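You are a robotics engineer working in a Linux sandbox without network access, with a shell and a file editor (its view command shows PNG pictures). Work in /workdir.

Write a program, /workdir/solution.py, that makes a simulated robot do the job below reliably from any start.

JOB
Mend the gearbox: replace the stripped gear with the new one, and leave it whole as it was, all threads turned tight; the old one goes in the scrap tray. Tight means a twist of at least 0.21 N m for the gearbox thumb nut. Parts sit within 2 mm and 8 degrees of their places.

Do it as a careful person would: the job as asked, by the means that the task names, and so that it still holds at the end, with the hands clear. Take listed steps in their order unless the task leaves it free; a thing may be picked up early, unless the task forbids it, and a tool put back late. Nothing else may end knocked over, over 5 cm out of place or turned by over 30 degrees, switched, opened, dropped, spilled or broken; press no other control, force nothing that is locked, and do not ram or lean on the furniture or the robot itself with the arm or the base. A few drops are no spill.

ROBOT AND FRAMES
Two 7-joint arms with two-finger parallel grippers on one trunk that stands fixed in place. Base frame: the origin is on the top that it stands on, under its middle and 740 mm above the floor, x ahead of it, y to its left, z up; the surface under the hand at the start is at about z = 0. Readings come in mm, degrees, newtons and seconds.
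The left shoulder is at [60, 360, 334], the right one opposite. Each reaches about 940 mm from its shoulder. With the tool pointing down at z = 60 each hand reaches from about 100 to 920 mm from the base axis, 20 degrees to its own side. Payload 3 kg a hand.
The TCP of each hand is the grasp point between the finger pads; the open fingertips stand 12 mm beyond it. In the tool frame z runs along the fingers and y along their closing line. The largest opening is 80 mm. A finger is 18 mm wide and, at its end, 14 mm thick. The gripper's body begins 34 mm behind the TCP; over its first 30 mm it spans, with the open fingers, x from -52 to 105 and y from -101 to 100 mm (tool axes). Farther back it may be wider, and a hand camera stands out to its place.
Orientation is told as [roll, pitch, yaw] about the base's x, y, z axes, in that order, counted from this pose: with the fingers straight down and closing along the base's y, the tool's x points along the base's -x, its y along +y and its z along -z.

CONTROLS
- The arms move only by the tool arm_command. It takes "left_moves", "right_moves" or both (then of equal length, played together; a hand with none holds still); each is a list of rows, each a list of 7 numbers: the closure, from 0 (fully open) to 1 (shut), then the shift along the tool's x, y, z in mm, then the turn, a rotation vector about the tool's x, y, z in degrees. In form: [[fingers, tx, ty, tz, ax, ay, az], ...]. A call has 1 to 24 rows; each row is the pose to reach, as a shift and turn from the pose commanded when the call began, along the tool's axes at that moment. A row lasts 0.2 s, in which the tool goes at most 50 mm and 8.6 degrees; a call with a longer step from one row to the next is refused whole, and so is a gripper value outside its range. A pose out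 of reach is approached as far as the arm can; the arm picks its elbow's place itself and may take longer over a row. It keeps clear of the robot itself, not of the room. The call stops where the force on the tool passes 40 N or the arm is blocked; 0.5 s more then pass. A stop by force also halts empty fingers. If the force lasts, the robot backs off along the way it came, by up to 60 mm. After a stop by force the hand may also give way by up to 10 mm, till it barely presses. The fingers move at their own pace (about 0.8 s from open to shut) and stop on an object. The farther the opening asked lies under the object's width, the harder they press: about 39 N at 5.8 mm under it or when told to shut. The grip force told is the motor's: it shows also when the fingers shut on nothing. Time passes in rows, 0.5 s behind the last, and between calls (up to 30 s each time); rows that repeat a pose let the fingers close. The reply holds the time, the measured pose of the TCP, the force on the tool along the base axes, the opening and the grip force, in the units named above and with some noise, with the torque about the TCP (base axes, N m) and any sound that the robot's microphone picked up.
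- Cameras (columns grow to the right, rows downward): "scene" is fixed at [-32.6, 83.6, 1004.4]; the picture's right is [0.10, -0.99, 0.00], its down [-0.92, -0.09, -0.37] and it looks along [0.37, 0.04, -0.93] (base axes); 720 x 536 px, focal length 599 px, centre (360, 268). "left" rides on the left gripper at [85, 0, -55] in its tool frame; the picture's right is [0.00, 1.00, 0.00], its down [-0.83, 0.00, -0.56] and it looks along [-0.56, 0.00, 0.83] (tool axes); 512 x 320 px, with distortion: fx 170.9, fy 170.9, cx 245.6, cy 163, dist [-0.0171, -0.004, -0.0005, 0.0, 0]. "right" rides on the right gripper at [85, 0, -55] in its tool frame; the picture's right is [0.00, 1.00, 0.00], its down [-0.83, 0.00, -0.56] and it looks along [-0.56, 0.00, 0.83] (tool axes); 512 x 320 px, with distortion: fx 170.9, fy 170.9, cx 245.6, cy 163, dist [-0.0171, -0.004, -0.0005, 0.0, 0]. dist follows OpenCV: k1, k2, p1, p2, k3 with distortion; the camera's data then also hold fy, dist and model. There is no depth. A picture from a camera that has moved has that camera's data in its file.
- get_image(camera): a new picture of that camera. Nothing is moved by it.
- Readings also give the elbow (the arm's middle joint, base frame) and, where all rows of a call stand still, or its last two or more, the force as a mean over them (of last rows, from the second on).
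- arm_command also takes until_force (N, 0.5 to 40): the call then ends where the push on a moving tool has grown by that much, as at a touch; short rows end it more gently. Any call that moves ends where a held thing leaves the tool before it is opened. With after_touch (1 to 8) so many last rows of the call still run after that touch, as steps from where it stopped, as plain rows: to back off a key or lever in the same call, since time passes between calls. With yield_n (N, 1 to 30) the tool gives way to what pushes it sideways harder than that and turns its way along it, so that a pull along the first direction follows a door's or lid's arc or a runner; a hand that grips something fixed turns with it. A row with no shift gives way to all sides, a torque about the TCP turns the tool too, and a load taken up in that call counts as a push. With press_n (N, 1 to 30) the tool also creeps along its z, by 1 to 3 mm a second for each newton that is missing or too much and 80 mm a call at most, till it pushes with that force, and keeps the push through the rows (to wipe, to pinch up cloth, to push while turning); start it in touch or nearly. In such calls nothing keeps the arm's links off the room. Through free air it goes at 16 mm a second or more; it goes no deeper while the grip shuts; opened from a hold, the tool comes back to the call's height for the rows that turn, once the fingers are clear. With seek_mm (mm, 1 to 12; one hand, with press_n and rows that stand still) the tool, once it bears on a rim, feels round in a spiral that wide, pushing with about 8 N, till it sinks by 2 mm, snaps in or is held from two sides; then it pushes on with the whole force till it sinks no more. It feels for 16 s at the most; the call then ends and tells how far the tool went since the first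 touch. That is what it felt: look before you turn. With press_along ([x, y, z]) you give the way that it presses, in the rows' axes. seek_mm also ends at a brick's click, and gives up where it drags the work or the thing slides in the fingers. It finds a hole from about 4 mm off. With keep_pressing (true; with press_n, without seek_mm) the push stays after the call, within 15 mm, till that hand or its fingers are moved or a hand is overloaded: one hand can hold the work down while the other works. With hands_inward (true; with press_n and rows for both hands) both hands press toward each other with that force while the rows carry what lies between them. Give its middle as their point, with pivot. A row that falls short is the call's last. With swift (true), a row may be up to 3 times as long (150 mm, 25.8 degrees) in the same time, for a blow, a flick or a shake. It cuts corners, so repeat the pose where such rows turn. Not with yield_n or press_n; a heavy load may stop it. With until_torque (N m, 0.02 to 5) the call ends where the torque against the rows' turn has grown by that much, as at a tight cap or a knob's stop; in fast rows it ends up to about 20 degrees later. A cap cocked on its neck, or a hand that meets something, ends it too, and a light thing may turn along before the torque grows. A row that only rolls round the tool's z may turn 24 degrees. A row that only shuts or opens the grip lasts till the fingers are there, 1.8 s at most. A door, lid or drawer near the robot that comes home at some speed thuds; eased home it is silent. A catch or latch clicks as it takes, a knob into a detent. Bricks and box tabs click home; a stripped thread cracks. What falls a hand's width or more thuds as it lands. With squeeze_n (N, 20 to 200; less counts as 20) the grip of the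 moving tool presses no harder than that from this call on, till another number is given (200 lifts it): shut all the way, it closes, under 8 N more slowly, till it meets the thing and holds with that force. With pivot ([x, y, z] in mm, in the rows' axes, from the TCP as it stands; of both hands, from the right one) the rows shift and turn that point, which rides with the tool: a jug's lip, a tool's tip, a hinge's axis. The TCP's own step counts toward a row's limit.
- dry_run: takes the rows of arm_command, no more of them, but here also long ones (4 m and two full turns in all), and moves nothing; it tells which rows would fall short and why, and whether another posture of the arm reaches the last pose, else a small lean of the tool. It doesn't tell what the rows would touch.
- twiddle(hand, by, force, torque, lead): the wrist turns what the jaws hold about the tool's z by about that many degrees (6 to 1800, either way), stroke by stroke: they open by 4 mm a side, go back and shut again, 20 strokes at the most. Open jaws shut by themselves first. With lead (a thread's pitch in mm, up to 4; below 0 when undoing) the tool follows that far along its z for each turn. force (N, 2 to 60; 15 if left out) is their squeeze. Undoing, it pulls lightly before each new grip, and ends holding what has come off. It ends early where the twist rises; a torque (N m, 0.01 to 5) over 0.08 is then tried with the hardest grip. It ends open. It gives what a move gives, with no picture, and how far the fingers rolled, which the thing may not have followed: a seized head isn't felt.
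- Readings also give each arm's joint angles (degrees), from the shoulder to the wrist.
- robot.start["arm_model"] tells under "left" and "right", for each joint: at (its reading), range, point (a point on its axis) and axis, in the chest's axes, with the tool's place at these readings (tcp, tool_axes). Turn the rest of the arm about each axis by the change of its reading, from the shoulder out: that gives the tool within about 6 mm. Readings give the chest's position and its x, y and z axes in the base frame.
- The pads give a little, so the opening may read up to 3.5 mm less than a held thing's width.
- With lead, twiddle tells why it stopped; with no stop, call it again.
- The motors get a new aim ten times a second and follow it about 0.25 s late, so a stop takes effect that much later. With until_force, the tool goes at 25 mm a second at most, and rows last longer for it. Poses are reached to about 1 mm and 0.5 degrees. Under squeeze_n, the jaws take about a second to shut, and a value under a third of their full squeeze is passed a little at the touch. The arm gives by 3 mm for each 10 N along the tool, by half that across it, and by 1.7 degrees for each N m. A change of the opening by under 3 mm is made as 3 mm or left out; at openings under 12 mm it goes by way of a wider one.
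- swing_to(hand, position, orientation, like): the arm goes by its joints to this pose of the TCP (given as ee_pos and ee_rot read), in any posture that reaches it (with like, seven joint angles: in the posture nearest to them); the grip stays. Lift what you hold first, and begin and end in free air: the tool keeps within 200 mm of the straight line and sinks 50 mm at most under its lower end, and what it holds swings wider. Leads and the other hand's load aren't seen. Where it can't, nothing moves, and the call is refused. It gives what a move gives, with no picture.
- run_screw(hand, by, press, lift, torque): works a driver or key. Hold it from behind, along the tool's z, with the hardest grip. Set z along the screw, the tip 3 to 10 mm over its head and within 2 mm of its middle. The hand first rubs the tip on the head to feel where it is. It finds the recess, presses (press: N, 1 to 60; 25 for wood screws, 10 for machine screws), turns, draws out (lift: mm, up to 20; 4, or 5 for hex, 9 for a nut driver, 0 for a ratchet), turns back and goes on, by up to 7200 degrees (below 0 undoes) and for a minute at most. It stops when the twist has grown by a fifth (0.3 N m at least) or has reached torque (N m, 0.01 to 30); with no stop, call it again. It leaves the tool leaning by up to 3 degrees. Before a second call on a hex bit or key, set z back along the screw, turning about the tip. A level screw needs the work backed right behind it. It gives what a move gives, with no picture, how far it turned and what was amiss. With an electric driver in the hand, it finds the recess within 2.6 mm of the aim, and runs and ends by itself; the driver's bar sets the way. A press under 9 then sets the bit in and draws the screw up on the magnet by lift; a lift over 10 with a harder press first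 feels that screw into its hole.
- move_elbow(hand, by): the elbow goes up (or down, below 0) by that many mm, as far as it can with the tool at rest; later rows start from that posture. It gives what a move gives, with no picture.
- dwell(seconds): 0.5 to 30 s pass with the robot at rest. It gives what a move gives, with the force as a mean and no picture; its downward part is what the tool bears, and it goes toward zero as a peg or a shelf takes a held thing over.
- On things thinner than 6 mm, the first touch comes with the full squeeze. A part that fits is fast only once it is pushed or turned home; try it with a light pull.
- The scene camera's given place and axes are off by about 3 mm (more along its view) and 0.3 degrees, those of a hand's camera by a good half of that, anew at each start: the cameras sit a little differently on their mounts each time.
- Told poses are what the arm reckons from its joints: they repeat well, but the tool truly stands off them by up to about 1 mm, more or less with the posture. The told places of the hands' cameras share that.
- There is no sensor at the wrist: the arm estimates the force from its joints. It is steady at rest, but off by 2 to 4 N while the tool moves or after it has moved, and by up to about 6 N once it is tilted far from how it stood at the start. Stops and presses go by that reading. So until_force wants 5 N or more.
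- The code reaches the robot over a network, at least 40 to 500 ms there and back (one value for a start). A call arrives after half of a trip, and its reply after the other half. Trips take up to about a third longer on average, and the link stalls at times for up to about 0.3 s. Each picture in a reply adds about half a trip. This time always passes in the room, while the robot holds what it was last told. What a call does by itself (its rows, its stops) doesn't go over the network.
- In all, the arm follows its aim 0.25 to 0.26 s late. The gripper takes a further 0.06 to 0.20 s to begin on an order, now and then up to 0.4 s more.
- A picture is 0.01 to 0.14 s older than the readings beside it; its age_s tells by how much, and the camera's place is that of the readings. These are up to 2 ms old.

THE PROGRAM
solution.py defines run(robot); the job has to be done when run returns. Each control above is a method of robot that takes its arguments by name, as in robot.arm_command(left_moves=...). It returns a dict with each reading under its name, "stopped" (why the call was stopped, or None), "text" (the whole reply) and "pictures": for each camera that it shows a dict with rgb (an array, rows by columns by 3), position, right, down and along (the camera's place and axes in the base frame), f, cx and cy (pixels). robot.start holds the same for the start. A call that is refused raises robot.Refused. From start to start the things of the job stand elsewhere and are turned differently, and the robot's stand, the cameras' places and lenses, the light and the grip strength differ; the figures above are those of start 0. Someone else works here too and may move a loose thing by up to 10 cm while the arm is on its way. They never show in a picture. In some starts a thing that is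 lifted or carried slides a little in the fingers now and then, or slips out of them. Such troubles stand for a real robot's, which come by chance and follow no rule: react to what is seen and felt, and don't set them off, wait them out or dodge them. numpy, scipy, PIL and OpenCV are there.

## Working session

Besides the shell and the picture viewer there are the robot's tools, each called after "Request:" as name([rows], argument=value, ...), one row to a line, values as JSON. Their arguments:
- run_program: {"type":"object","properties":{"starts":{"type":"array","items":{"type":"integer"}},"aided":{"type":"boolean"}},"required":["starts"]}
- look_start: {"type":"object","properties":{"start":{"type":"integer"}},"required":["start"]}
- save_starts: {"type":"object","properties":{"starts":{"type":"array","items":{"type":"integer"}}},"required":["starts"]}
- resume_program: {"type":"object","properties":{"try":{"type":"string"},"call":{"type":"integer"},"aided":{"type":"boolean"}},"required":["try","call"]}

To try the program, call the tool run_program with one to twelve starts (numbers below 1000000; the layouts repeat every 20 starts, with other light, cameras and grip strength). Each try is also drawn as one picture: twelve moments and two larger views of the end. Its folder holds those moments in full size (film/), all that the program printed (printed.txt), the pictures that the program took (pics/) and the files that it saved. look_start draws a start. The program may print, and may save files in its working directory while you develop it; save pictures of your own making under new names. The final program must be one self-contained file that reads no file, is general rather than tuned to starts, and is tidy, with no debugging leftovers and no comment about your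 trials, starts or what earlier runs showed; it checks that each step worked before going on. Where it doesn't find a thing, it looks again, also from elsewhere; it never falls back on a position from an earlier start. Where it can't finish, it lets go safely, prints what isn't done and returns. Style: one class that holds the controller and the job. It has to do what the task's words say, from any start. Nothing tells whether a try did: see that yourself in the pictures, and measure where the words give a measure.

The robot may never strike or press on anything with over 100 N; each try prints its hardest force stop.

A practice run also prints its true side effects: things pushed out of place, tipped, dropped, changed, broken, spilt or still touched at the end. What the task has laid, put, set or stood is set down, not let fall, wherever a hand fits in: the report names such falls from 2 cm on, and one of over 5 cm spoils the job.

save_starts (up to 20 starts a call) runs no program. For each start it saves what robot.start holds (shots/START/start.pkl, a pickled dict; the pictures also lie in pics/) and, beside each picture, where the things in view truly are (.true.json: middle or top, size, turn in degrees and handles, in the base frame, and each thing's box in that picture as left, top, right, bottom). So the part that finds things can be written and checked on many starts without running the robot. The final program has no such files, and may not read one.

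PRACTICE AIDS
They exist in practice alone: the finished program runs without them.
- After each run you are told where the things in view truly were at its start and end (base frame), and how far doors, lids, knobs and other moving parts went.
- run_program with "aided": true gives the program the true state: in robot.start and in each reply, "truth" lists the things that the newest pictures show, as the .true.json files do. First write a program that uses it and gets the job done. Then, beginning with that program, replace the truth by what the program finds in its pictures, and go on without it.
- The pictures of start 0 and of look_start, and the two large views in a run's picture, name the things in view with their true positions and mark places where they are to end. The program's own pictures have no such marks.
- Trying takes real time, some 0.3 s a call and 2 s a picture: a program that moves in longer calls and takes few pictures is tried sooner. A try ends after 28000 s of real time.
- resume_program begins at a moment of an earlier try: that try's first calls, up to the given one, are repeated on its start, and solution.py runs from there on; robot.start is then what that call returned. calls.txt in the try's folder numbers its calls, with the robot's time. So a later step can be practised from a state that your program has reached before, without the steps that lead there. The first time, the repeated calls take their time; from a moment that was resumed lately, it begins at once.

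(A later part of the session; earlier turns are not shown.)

```bash
cd /workdir/dev; cat ev.py | head -30; for r in 0 4 8 13; do echo == $r; grep -E "^\*\*|^!!|^> (pass_over|survey|bring|park)|TRUE" ../runs/023_start$r/log.txt | cut -c1-150 | awk '{ if ($0 ~ /^> /) printf "%s;", substr($0,3,22); else print }' ; done | cut -c1-230
```

```text
import sys,re
# ev.py run [from to]: events only
d=sys.argv[1]; a,b=(int(sys.argv[2]),int(sys.argv[3])) if len(sys.argv)>3 else (0,9999); n=0
for l in open(f'/workdir/runs/{d}/log.txt'):
    m=re.match(r'\s+#(\d+)',l)
    if m: n=int(m.group(1))
    if a<=n<=b and (l.startswith(('**','!!','   = [')) or 'passed its limit' in l or 'blocked' in l):
        l=re.sub(r'\s+',' ',l).replace(', ',',').replace('[ ','[').replace('.0,',',').replace('.0]',']').replace('. ',' ')
        print(n,l[:150])
== 0
survey new gear;bring thumb nut gearbo;   = [255.1  61.9  70.4] yaw 89.5 tilt 0.0 mid [255.1  61.9  77.4] TRUE [([255.0, 62.0, 77.0], 0)]
** DROP thumb nut [-25.7 -89.5] 45
!! MISHAP the thumb nut has slipped out of the fingers
bring thumb nut gearbo;   = [207.6 -57.1  14.3] yaw 86.4 tilt 177.7 mid [207.9 -57.    7.4] TRUE [([208.0, -57.0, 7.0], 180)]
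pass_over;park gearbox;!! MISHAP the thumb nut has slipped out of the fingers
bring thumb nut gearbo;   = [308.7  11.5  10.1] yaw 14.5 tilt 65.2 mid [314.8  13.1  13.1] TRUE [([315.0, 13.0, 13.0], 61)]
park;bring thumb nut gearbo;   = [428.9 376.7  -0.2] yaw -68.3 tilt 0.6 mid [429.  376.8   6.8] TRUE [([429.0, 377.0, 7.0], 0)]
bring bridge bar gearb;   = [254.8  62.9  63.3] yaw 90.2 tilt 0.0 mid [254.8  62.9  67.3] TRUE [([255.0, 63.0, 66.0], 0)]
park;!! MISHAP the bridge bar has slipped out of the fingers
bring bridge bar gearb;   = [300.8 -54.5   0.2] yaw 129.0 tilt 0.4 mid [300.8 -54.5   4.2] TRUE [([300.0, -55.0, 4.0], 0)]
bring stripped gear sc;   = [255.   62.5  40.5] yaw 90.3 tilt 0.0 mid [255.   62.5  51.5] TRUE [([256.0, 63.0, 51.0], 0)]
bring stripped gear sc;   = [301.3 322.7   1.9] yaw -127.3 tilt 1.4 mid [301.1 322.7  12.9] TRUE [([302.0, 323.0, 15.0], 0)]
bring new gear gearbox;   = [ 251.  -165.1    2.9] yaw 0.7 tilt 1.2 mid [ 250.8 -165.1   13.9] TRUE [([250.0, -165.0, 15.0], 0)]
** DROP new gear [ -86.2 -132.2] 55
!! MISHAP the new gear has slipped out of the fingers
bring new gear gearbox;   = [145.6 -27.6  -0.3] yaw 19.6 tilt 0.2 mid [145.6 -27.5  10.7] TRUE [([145.0, -28.0, 11.0], 0)]
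park;bring new gear gearbox;   = [ 329.4 -338.8    1.7] yaw 109.3 tilt 0.4 mid [ 329.4 -338.7   12.7] TRUE [([329.0, -340.0, 11.0], 0)]
bring new gear gearbox;   = [255.2  63.   40.5] yaw 30.0 tilt 0.0 mid [255.2  63.   51.5] TRUE [([254.0, 63.0, 51.0], 0)]
bring bridge bar gearb;   = [300.8 -54.4   0.6] yaw 129.1 tilt 0.3 mid [300.8 -54.4   4.6] TRUE [([300.0, -55.0, 4.0], 0)]
!! MISHAP the fingers met something beside the bridge bar
bring bridge bar gearb;   = [300.7 -54.5   0.1] yaw 129.0 tilt 0.6 mid [300.7 -54.5   4.1] TRUE [([300.0, -55.0, 4.0], 0)]
!! MISHAP the fingers met something beside the bridge bar
bring bridge bar gearb;   = [300.9 -54.7   0.4] yaw 129.0 tilt 3.6 mid [300.8 -54.5   4.4] TRUE [([300.0, -55.0, 4.0], 0)]
!! MISHAP the fingers met something beside the bridge bar
bring bridge bar gearb;   = [300.9 -54.4  -0. ] yaw 128.9 tilt 0.2 mid [300.9 -54.4   4. ] TRUE [([300.0, -55.0, 4.0], 0)]
park;!! MISHAP the hand did not get where it was sent
== 4
survey new gear;bring thumb nut gearbo;   = [ 307.9 -130.8   70.5] yaw 98.9 tilt 0.0 mid [ 307.9 -130.8   77.5] TRUE [([308.0, -131.0, 77.0], 0)]
** DROP thumb nut [-40.8  61.6] 45
!! MISHAP the thumb nut has slipped out of the fingers
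bring thumb nut gearbo;   = [261.3 -81.7  38. ] yaw 152.5 tilt 1.6 mid [261.1 -81.6  45. ] TRUE [([261.0, -81.0, 45.0], 0)]
park;bring thumb nut gearbo;   = [229.8  38.9   1.1] yaw -180.0 tilt 0.6 mid [229.8  38.9   8.1] TRUE [([230.0, 40.0, 7.0], 0)]
bring bridge bar gearb;   = [ 307.8 -131.    62.6] yaw 99.1 tilt 0.0 mid [ 307.8 -131.    66.6] TRUE [([308.0, -130.0, 66.0], 0)]
park;bring bridge bar gearb;   = [350.  300.8   0.4] yaw 105.5 tilt 0.7 mid [350.  300.8   4.4] TRUE [([350.0, 301.0, 4.0], 0)]
bring stripped gear sc;   = [ 307.6 -130.7   40.4] yaw 99.3 tilt 0.0 mid [ 307.6 -130.7   51.4] TRUE [([309.0, -130.0, 51.0], 0)]
bring stripped gear sc;   = [343.  125.4   3.4] yaw 104.8 tilt 0.6 mid [343.  125.3  14.4] TRUE [([344.0, 124.0, 15.0], 0)]
bring new gear gearbox;   = [ 339.  -355.9    3.1] yaw -5.5 tilt 0.9 mid [ 338.9 -356.    14.1] TRUE [([339.0, -355.0, 15.0], 0)]
** DROP new gear [-67.5 -33.4] 55
!! MISHAP the hand did not get where it was sent
park;bring new gear gearbox;   = [169.1 -39.9  -0.7] yaw -76.8 tilt 0.4 mid [169.2 -39.9  10.3] TRUE [([169.0, -40.0, 11.0], 0)]
bring new gear gearbox;   = [ 307.8 -130.9   40. ] yaw 39.9 tilt 0.0 mid [ 307.8 -130.9   51. ] TRUE [([308.0, -130.0, 51.0], 0)]
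bring bridge bar gearb;!! MISHAP the hand did not get where it was sent
bring bridge bar gearb;!! MISHAP the hand did not get where it was sent
bring bridge bar gearb;!! MISHAP the hand did not get where it was sent
bring bridge bar gearb;!! MISHAP the hand did not get where it was sent
bring bridge bar gearb;!! MISHAP the hand did not get where it was sent
bring bridge bar gearb;!! MISHAP the hand did not get where it was sent
== 8
survey new gear;bring thumb nut gearbo;   = [255.9  94.1  71.5] yaw 72.5 tilt 0.0 mid [255.9  94.1  78.5] TRUE [([256.0, 95.0, 77.0], 0)]
** DROP thumb nut [ -68.5 -110.6] 45
!! MISHAP the thumb nut has slipped out of the fingers
bring thumb nut gearbo;   = [256.  94.  79.] yaw 162.6 tilt 0.0 mid [256.  94.  86.] TRUE [([256.0, 95.0, 85.0], 0)]
park;bring thumb nut gearbo;   = [407.2 -20.3   0.8] yaw 105.0 tilt 0.4 mid [407.2 -20.2   7.8] TRUE [([408.0, -20.0, 7.0], 0)]
bring bridge bar gearb;   = [254.5  93.5  63.5] yaw 79.0 tilt 0.0 mid [254.5  93.5  67.5] TRUE [([255.0, 93.0, 66.0], 0)]
park;bring bridge bar gearb;   = [428.7  80.9   1.2] yaw 105.6 tilt 0.5 mid [428.8  81.    5.2] TRUE [([429.0, 82.0, 4.0], 0)]
bring stripped gear sc;   = [254.5  92.9  41.3] yaw 79.9 tilt 0.0 mid [254.5  92.9  52.3] TRUE [([257.0, 93.0, 51.0], 0)]
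bring stripped gear sc;   = [372.8 275.5   2.7] yaw 164.2 tilt 0.8 mid [372.6 275.5  13.7] TRUE [([374.0, 274.0, 15.0], 0)]
bring new gear gearbox;   = [ 300.2 -165.1    2.6] yaw 1.2 tilt 1.5 mid [ 299.9 -165.2   13.6] TRUE [([300.0, -165.0, 15.0], 0)]
** DROP new gear [136.2 -51.7] 55
!! MISHAP the new gear has slipped out of the fingers
bring new gear gearbox;   = [368.5  79.8   5.8] yaw 18.2 tilt 11.8 mid [366.3  79.3  16.6] TRUE [([367.0, 79.0, 16.0], 12)]
park;bring new gear gearbox;   = [ 170.7 -120.6    0.6] yaw 21.6 tilt 0.2 mid [ 170.8 -120.6   11.6] TRUE [([171.0, -121.0, 11.0], 0)]
bring new gear gearbox;   = [255.   93.3  40.9] yaw 19.1 tilt 0.0 mid [255.   93.3  51.9] TRUE [([255.0, 93.0, 51.0], 0)]
bring bridge bar gearb;   = [429.3  82.3   1.2] yaw 105.3 tilt 0.8 mid [429.4  82.3   5.2] TRUE [([429.0, 82.0, 4.0], 0)]
bring bridge bar gearb;   = [254.7  93.8  63. ] yaw 79.4 tilt 0.0 mid [254.7  93.8  67. ] TRUE [([255.0, 93.0, 66.0], 0)]
bring thumb nut gearbo;   = [407.  -18.8   1.1] yaw 105.0 tilt 0.6 mid [407.1 -18.9   8.1] TRUE [([408.0, -20.0, 7.0], 0)]
bring thumb nut gearbo;   = [254.1  93.8  71.4] yaw 79.5 tilt 0.1 mid [254.1  93.8  78.4] TRUE [([255.0, 94.0, 78.0], 0)]
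== 13
survey new gear;bring thumb nut gearbo;   = [292.5 -60.2  70.5] yaw 43.1 tilt 0.0 mid [292.5 -60.2  77.5] TRUE [([292.0, -60.0, 77.0], 0)]
** DROP thumb nut [ 35.6 -71. ] 55
!! MISHAP the thumb nut has slipped out of the fingers
bring thumb nut gearbo;   = [ 280.7 -184.8   13.3] yaw -40.9 tilt 177.3 mid [ 281.  -185.     6.3] TRUE [([281.0, -185.0, 7.0], 180)]
park;bring thumb nut gearbo;   = [ 368.7 -199.2   13. ] yaw 121.7 tilt 178.6 mid [ 368.6 -199.4    6. ] TRUE [([369.0, -199.0, 7.0], 180)]
pass_over;park gearbox;bring thumb nut gearbo;   = [269.8 117.8  -0.6] yaw 158.4 tilt 1.3 mid [269.7 117.7   6.4] TRUE [([270.0, 117.0, 7.0], 0)]
bring bridge bar gearb;   = [292.9 -59.9  62.8] yaw 43.3 tilt 0.0 mid [292.9 -59.9  66.8] TRUE [([293.0, -60.0, 66.0], 0)]
park;bring bridge bar gearb;   = [ 409.1 -180.5    0.7] yaw 59.8 tilt 0.6 mid [ 409.1 -180.5    4.7] TRUE [([409.0, -181.0, 4.0], 0)]
bring stripped gear sc;   = [292.4 -60.2  40.2] yaw 44.0 tilt 0.0 mid [292.4 -60.2  51.2] TRUE [([293.0, -62.0, 51.0], 0)]
bring stripped gear sc;   = [393.1 137.6   3.4] yaw 134.1 tilt 0.8 mid [393.  137.5  14.4] TRUE [([393.0, 135.0, 15.0], 0)]
bring new gear gearbox;   = [ 343.3 -334.7    2.3] yaw 6.0 tilt 0.8 mid [ 343.1 -334.8   13.3] TRUE [([343.0, -334.0, 15.0], 0)]
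** DROP new gear [115.9 109.2] 45
!! MISHAP the new gear has slipped out of the fingers
bring new gear gearbox;survey new gear;survey new gear;survey new gear;!! MISHAP the hand did not get where it was sent
bring new gear gearbox;survey new gear;survey new gear;survey new gear;survey new gear;!! MISHAP the hand did not get where it was sent
bring new gear gearbox;survey new gear;!! MISHAP the hand did not get where it was sent
bring new gear gearbox;survey new gear;!! MISHAP the hand did not get where it was sent
bring new gear gearbox;survey new gear;!! MISHAP the hand did not get where it was sent
bring new gear gearbox;survey new gear;!! MISHAP the hand did not get where it was sent
```

```bash
cd /workdir/dev; sh() { f=../runs/$1/log.txt; n=$(grep -n "MISHAP" $f | sed -n ${2}p | cut -d: -f1); grep -v "      fit " <(sed -n "$((n-$3)),$((n+$4))p" $f) | cut -c1-290; }; echo == 4; sh 023_start4 3 7 6; echo; grep -E "Ey -4[0-9][0-9]|Ey 4[0-9][0-9]" ../runs/023_start4/log.txt | cut -c1-200 | head -5; echo == 0;  sh 023_start0 5 12 0; sh 023_start0 8 16 0;  echo; sh 023_start0 2 22 0
```

```text
== 4
   #171 look left w 31.6 tcp [314.1, -155.3, 119.9]
   = [ 307.8 -130.9   40. ] yaw 39.9 tilt 0.0 mid [ 307.8 -130.9   51. ] TRUE [([308.0, -130.0, 51.0], 0)]
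> bring bridge bar gearbox
> locate bridge bar
   #172 t358 l n6  [339.2 -34.3 159.2] [0.3, -0.4, -66.4] F [-1.4, 0.0, 2.8] Tz 0.27 w 31.6 Ey 404 stopped in row 6 (left hand): the arm was blocked (upper arm on something outside) the left upper arm leant on something, up to 122 N hardest press of base, trunk or arm so far: 68 N
!! MISHAP the hand did not get where it was sent
> bring bridge bar gearbox
> locate bridge bar
   #173 t359 l n1  [337.4 -19.  168.1] [-0.2, -0.3, -65.3] F [-0.1, -0.4, 3.1] Tz 0.28 w 31.6 Ey 419 stopped in row 1 (left hand): the arm was blocked (upper arm on something outside) the left upper arm leant on something, up to 496 N hardest press of base, trunk or arm so far: 493 N
!! MISHAP the hand did not get where it was sent
> bring bridge bar gearbox
> locate bridge bar

   #98 t210 r n2  [ 308.  -131.   120.1] [-0.3, -0.3, 69.5] F [0.8, -0.5, 0.4] Tz -0.04 w 30.9 Ey -407 
   #172 t358 l n6  [339.2 -34.3 159.2] [0.3, -0.4, -66.4] F [-1.4, 0.0, 2.8] Tz 0.27 w 31.6 Ey 404 stopped in row 6 (left hand): the arm was blocked (upper arm on something outside) the left upper arm
   #173 t359 l n1  [337.4 -19.  168.1] [-0.2, -0.3, -65.3] F [-0.1, -0.4, 3.1] Tz 0.28 w 31.6 Ey 419 stopped in row 1 (left hand): the arm was blocked (upper arm on something outside) the left upper a
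   #174 t360 l n1  [334.8 -18.6 168.5] [-0.1, -0.3, -65.5] F [-1.1, -1.5, 3.7] Tz 0.2 w 31.6 Ey 419 stopped in row 1 (left hand): the arm was blocked (upper arm on something outside) the left upper ar
   #175 t361 l n1  [334.6 -18.5 168.4] [-0.1, -0.2, -65.5] F [-0.7, -1.7, 3.7] Tz 0.21 w 31.6 Ey 419 stopped in row 1 (left hand): the arm was blocked (upper arm on something outside) the left upper a
== 0
> reach_for bridge bar
   = [272.4 -77.5  16.9] turn -65 lean [40.  -0.1] play 6 w 26 bonus -236 strain 55 of 884
   #234 t566 l n1  [308.4 -78.1 120. ] [-0.1, 0.1, -71.7] F [-1.2, 2.0, -1.3] Tz 0.11 w 31.1 Ey 251 
   #235 t568 l n10  [272.7 -77.7 120. ] [0.0, 40.0, -141.1] F [0.2, 0.5, 1.7] Tz -0.32 w 31.1 Ey 196 
   #236 t572 l n16 {'until_force': 14} [272.  -77.7  42.1] [0.0, 39.8, -141.0] F [0.3, -0.7, -0.5] Tz -0.03 w 31.1 Ey 159 
   #237 look left w 31.1 tcp [272.0, -77.7, 42.1]
   #238 t573 l n1  [273.1 -77.6  41. ] [0.0, 39.8, -141.0] F [0.0, 0.3, -0.1] Tz -0.06 w 31.1 Ey 159 
   #239 t574 l n1  [271.9 -77.5  42.2] [0.0, 39.8, -141.0] F [0.2, 0.6, -0.4] Tz -0.1 w 31.1 Ey 159 
   #240 t575 l n1  [272.9 -77.6  41.9] [0.0, 39.8, -141.0] F [0.5, 1.1, -0.2] Tz -0.12 w 31.1 Ey 159 
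   #241 t577 l n11 {'until_force': 8} [272.5 -77.1  26.5] [0.0, 39.8, -140.9] F [1.8, 1.6, 2.6] Tz -0.03 w 30.8 Ey 152 stopped in row 9 (left hand): the force on the tool changed by as much as was asked
!! MISHAP the fingers met something beside the bridge bar
   #279 t685 l n16 {'until_force': 14} [283.  -68.9  41. ] [-0.5, 32.1, -141.4] F [0.5, -0.4, 1.3] Tz -0.04 w 32.0 Ey 179 
   #280 look left w 32.0 tcp [283.0, -68.9, 41.0]
   #281 t686 l n1  [282.7 -68.6  40.8] [0.3, 32.2, -141.0] F [-0.1, 0.1, 1.2] Tz -0.06 w 32.0 Ey 179 
   #282 t687 l n1  [283.3 -68.6  41.4] [0.3, 32.2, -141.0] F [0.0, 0.0, 1.5] Tz -0.03 w 32.0 Ey 179 
   #283 t690 l n11 {'until_force': 8} [283.  -68.8  16.9] [0.0, 32.1, -140.7] F [-0.6, 1.0, 0.6] Tz -0.16 w 32.0 Ey 167 
   #284 t691 l n1  [282.9 -68.8  16.8] [0.0, 32.1, -140.8] F [-0.6, 0.9, -0.3] Tz -0.2 w 25.1 Ey 167 
> lift
   #285 t693 l n6 {'until_force': 12} [283.1 -68.7  31.4] [0.0, 32.1, -140.7] F [-0.2, -0.2, 0.9] Tz -0.23 w 25.1 Ey 174 
   grasp [10.6  0.  26.5] [ -0.   49.8 173. ]
> fit_on
> park
> set_down
   = [ 350.  -360.    16.9] turn -55 lean [32.  0.] play 4.5 w 25 bonus -6 strain 34 of 3840
   #286 t696 l n14  [ 345.8 -344.6  119.8] [-0.1, 28.6, -135.4] F [0.8, -0.3, -1.0] Tz -0.03 w 25.1 Ey 46  left hand out of reach, approached as far as the arm can: row 14 (row 14: the arm is stretched; short by 16.0 mm and 3.0 degrees)
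!! MISHAP the hand did not get where it was sent

   #65 t152 r n17 {'until_force': 14} [207.7 -57.1  39.1] [0.1, -7.8, 74.9] F [-0.3, -1.0, 1.0] Tz 0.05 w 42.1 Ey -221 
   #66 t153 r n1  [207.7 -57.1  39.3] [0.1, -7.8, 74.9] F [-0.4, -1.1, 1.0] Tz 0.06 w 42.1 Ey -221 
   #67 t155 r n11 {'until_force': 8} [208.3 -57.6  14.9] [0.1, -7.8, 75.0] F [-0.4, -0.5, 0.2] Tz 0.12 w 42.1 Ey -201 
   #68 t157 r n1  [208.3 -57.6  15. ] [0.0, -7.8, 75.0] F [-0.2, -0.6, 0.5] Tz 0.13 w 26.9 Ey -201 
> lift
   #69 t159 r n6 {'until_force': 12} [208.  -57.7  29.4] [0.0, -7.8, 75.0] F [-0.4, -0.8, 0.9] Tz -0.08 w 26.9 Ey -213 
   grasp [-0.2  0.3  0.7] [-167.1   48.8    5.7]
> pass_over
   #70 t162 r n13  [399.2  -0.9 291.2] [0.0, -0.2, 58.7] F [-0.8, -0.4, 0.4] Tz -0.06 w 26.9 Ey -327 
   #71 t166 r n20  [399.8  -0.1 289.2] [12.5, 90.0, -77.4] F [-1.8, -0.7, -0.2] Tz -0.5 w 26.9 Ey -332 
   #72 t168 l n1  [539.7 330.4 569.9] [0.1, -0.1, 0.2] F [-0.8, -1.0, -1.9] Tz 0.04 w 42.1 Ey 355 
   #73 t171 l n16  [398.3  54.4 289.8] [-90.1, 0.2, -0.1] F [-3.7, 4.5, -0.5] Tz 0.42 w 42.1 Ey 348 
   #74 t175 l n14 {'until_force': 10} [400.5  15.3 288.7] [-89.9, -0.2, -0.1] F [-1.6, 5.1, 2.0] Tz 0.27 w 42.1 Ey 335 
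   #75 t176 l n1  [400.7  15.5 289.4] [-90.0, -0.3, -0.1] F [-2.0, 5.0, 4.0] Tz 0.3 w 27.4 Ey 335 
   #76 t177 r n1  [400.2  -0.1 289.1] [29.2, 89.9, -60.7] F [-0.9, -0.6, 0.9] Tz -0.42 w 80.0 Ey -332 
   #77 t179 r n9  [ 400.  -119.7  289.4] [25.1, 89.9, -64.8] F [-0.1, 0.1, -0.2] Tz -0.4 w 80.0 Ey -376 
   #78 t182 r swing_to  [ 539.7 -330.3  570.1] [0.0, -0.1, 0.1] F [-0.9, -0.2, -1.4] Tz -0.02 w 80.0 Ey -360 
   #79 t186 l n13  [400.3  -0.4 290.4] [-0.1, -0.2, -58.7] F [-1.2, 0.0, -2.2] Tz 0.0 w 27.4 Ey 317 
> park gearbox
> set_down
   = [430.  380.   14.5] turn -6 lean [0. 0.] play 8 w 27 bonus -42 strain 0 of 240
   #80 t186 l n14  [369.4   0.4 218. ] [-0.3, 0.2, -63.1] F [0.1, -1.7, -0.2] Tz 0.1 w 0.0 Ey 305 stopped in row 3 (left hand): the held thing left the tool heard: thud
!! MISHAP the thumb nut has slipped out of the fingers
```

```bash
cd /workdir/dev; grep -E "^   #[0-9]+ t[0-9]+ l " ../runs/023_start4/log.txt | sed -E "s/\{[^}]*\}//; s/F \[[^]]*\] Tz [-0-9.]+ w [0-9.]+//" | cut -c1-130 | awk 'NR%2==0' | head -40; grep -c . ../runs/023_start4/calls.txt; ls ../runs/023_start4 | head -20; grep -n "elbow" *.py | grep -v "^job_v\|^core_v\|^full" | head
```

```text
   #115 t247 l n18  [ 342.4 -129.5  119.7] [0.2, -0.1, -0.3]  Ey 220 
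   #119 t252 l n10  [ 277.9 -147.1  119.9] [0.1, 0.0, -150.1]  Ey 246 
   #123 t259 l n9  [ 361.  -364.4  120.6] [-0.3, -0.2, -10.8]  Ey 84 
   #126 t264 l n9  [ 338.3 -355.7  119.9] [0.6, 0.7, -80.8]  Ey 95 
   #129 t268 l n1  [ 338.8 -356.3   54.1] [-0.1, 0.0, -78.7]  Ey 87 
   #131 t270 l n1  [ 340.  -355.6   53.4] [-0.1, 0.1, -79.2]  Ey 87 
   #133 t273 l n11  [ 338.9 -355.6   28.9] [0.2, -0.2, -79.2]  Ey 84 
   #135 t276 l n6  [ 339.2 -355.6   43.6] [0.2, -0.2, -79.2]  Ey 86 
   #137 t282 l n10  [169.3 -40.2 120.3] [0.2, 0.0, -164.9]  Ey 375 
   #139 t290 l n14  [169.  -39.8  24.9] [0.1, 0.0, -164.8]  Ey 339 stopped in row 13 (left hand): the force on the tool changed by
   #141 t294 l n14  [171.1 -65.  119.7] [-0.1, 0.2, -86.7]  Ey 342 
   #145 t301 l n18  [145.8 -49.7 121.3] [-0.3, 0.0, -157.3]  Ey 351 
   #148 t318 l n2  [169.5 -39.9 119.5] [0.2, -0.5, -166.7]  Ey 375 
   #151 t322 l n1  [169.4 -40.2  48.6] [0.0, -0.4, -166.7]  Ey 347 
   #153 t324 l n1  [169.1 -39.6  48.7] [0.0, 0.3, -166.2]  Ey 346 
   #155 t328 l n1  [169.  -39.9  23.7] [0.0, 0.3, -166.2]  Ey 336 
   #157 t334 l n20  [ 307.9 -131.2  119.9] [-0.2, -0.1, -51.5]  Ey 317 
   #160 t336 l n1  [ 307.8 -130.   111.1] [-0.2, -0.1, -50.8]  Ey 315 
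   #162 t338 l n1  [ 307.4 -131.1  111.8] [0.1, 0.6, -51.3]  Ey 313 
   #164 t344 l n13  [ 308.1 -130.9   74.1] [0.1, 0.6, -51.3]  Ey 301 stopped in row 6 (left hand): the force on the tool changed b
   #166 t348 l n10  [ 308.2 -130.8   74.1] [0.1, 0.4, -50.9]  Ey 300 stopped in row 3 (left hand): the force on the tool changed b
   #168 t352 l n9  [ 308.1 -130.8   63.9] [0.2, 0.2, -51.0]  Ey 295 stopped in row 9 (left hand): the force on the tool changed by
   #170 t355 l n7  [ 314.1 -155.3  119.9] [-0.3, 0.1, -75.7]  Ey 296 
   #173 t359 l n1  [337.4 -19.  168.1] [-0.2, -0.3, -65.3]  Ey 419 stopped in row 1 (left hand): the arm was blocked (upper arm on
   #175 t361 l n1  [334.6 -18.5 168.4] [-0.1, -0.2, -65.5]  Ey 419 stopped in row 1 (left hand): the arm was blocked (upper arm on
   #177 t362 l n1  [334.3 -18.5 168.5] [-0.1, -0.2, -65.6]  Ey 419 stopped in row 1 (left hand): the arm was blocked (upper arm on
177
calls.txt
film
film.png
log.txt
look057.pkl
look059.pkl
look061.pkl
look142.pkl
look144.pkl
look146.pkl
pics
printed.txt
solution.py
dbg.py:26:            E = np.array(self.reading('elbow')); self.emax = max(self.emax, abs(E[1]))
e3.py:3:    J = lambda: print('   J', b.st['right_joint angles'], b.st['right_elbow'], extra(b.st)[1:])
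e3.py:9:    rep = b.upd(robot.move_elbow(hand='right', by=100)); b.show('elbow'); J()
e4.py:3:    def J(h='right'): print('   J', b.st[h+'_joint angles'], b.st[h+'_elbow'], [l for l in extra(b.st) if 'joint' not in l])
exp_rest.py:9:        print(tag, d.hand[0], 't%.0f' % r['t'], d.tool().p, np.array(d.reading('ee_rot')), 'J', np.array(d.reading('joint angles')), 'E', np.array(d.reading('elbow')), r['stopped'] or '', extra)
job.py:193:        """Take the arm out of the other's way, with its elbow tucked in."""
t20.py:13:    print(i,P[0,:3],'maxx',P[:,0].max().round(),'minz',P[:,2].min().round(),'elbow y',P[:,4].max().round(), P[2,:3],P[5,:3])
```

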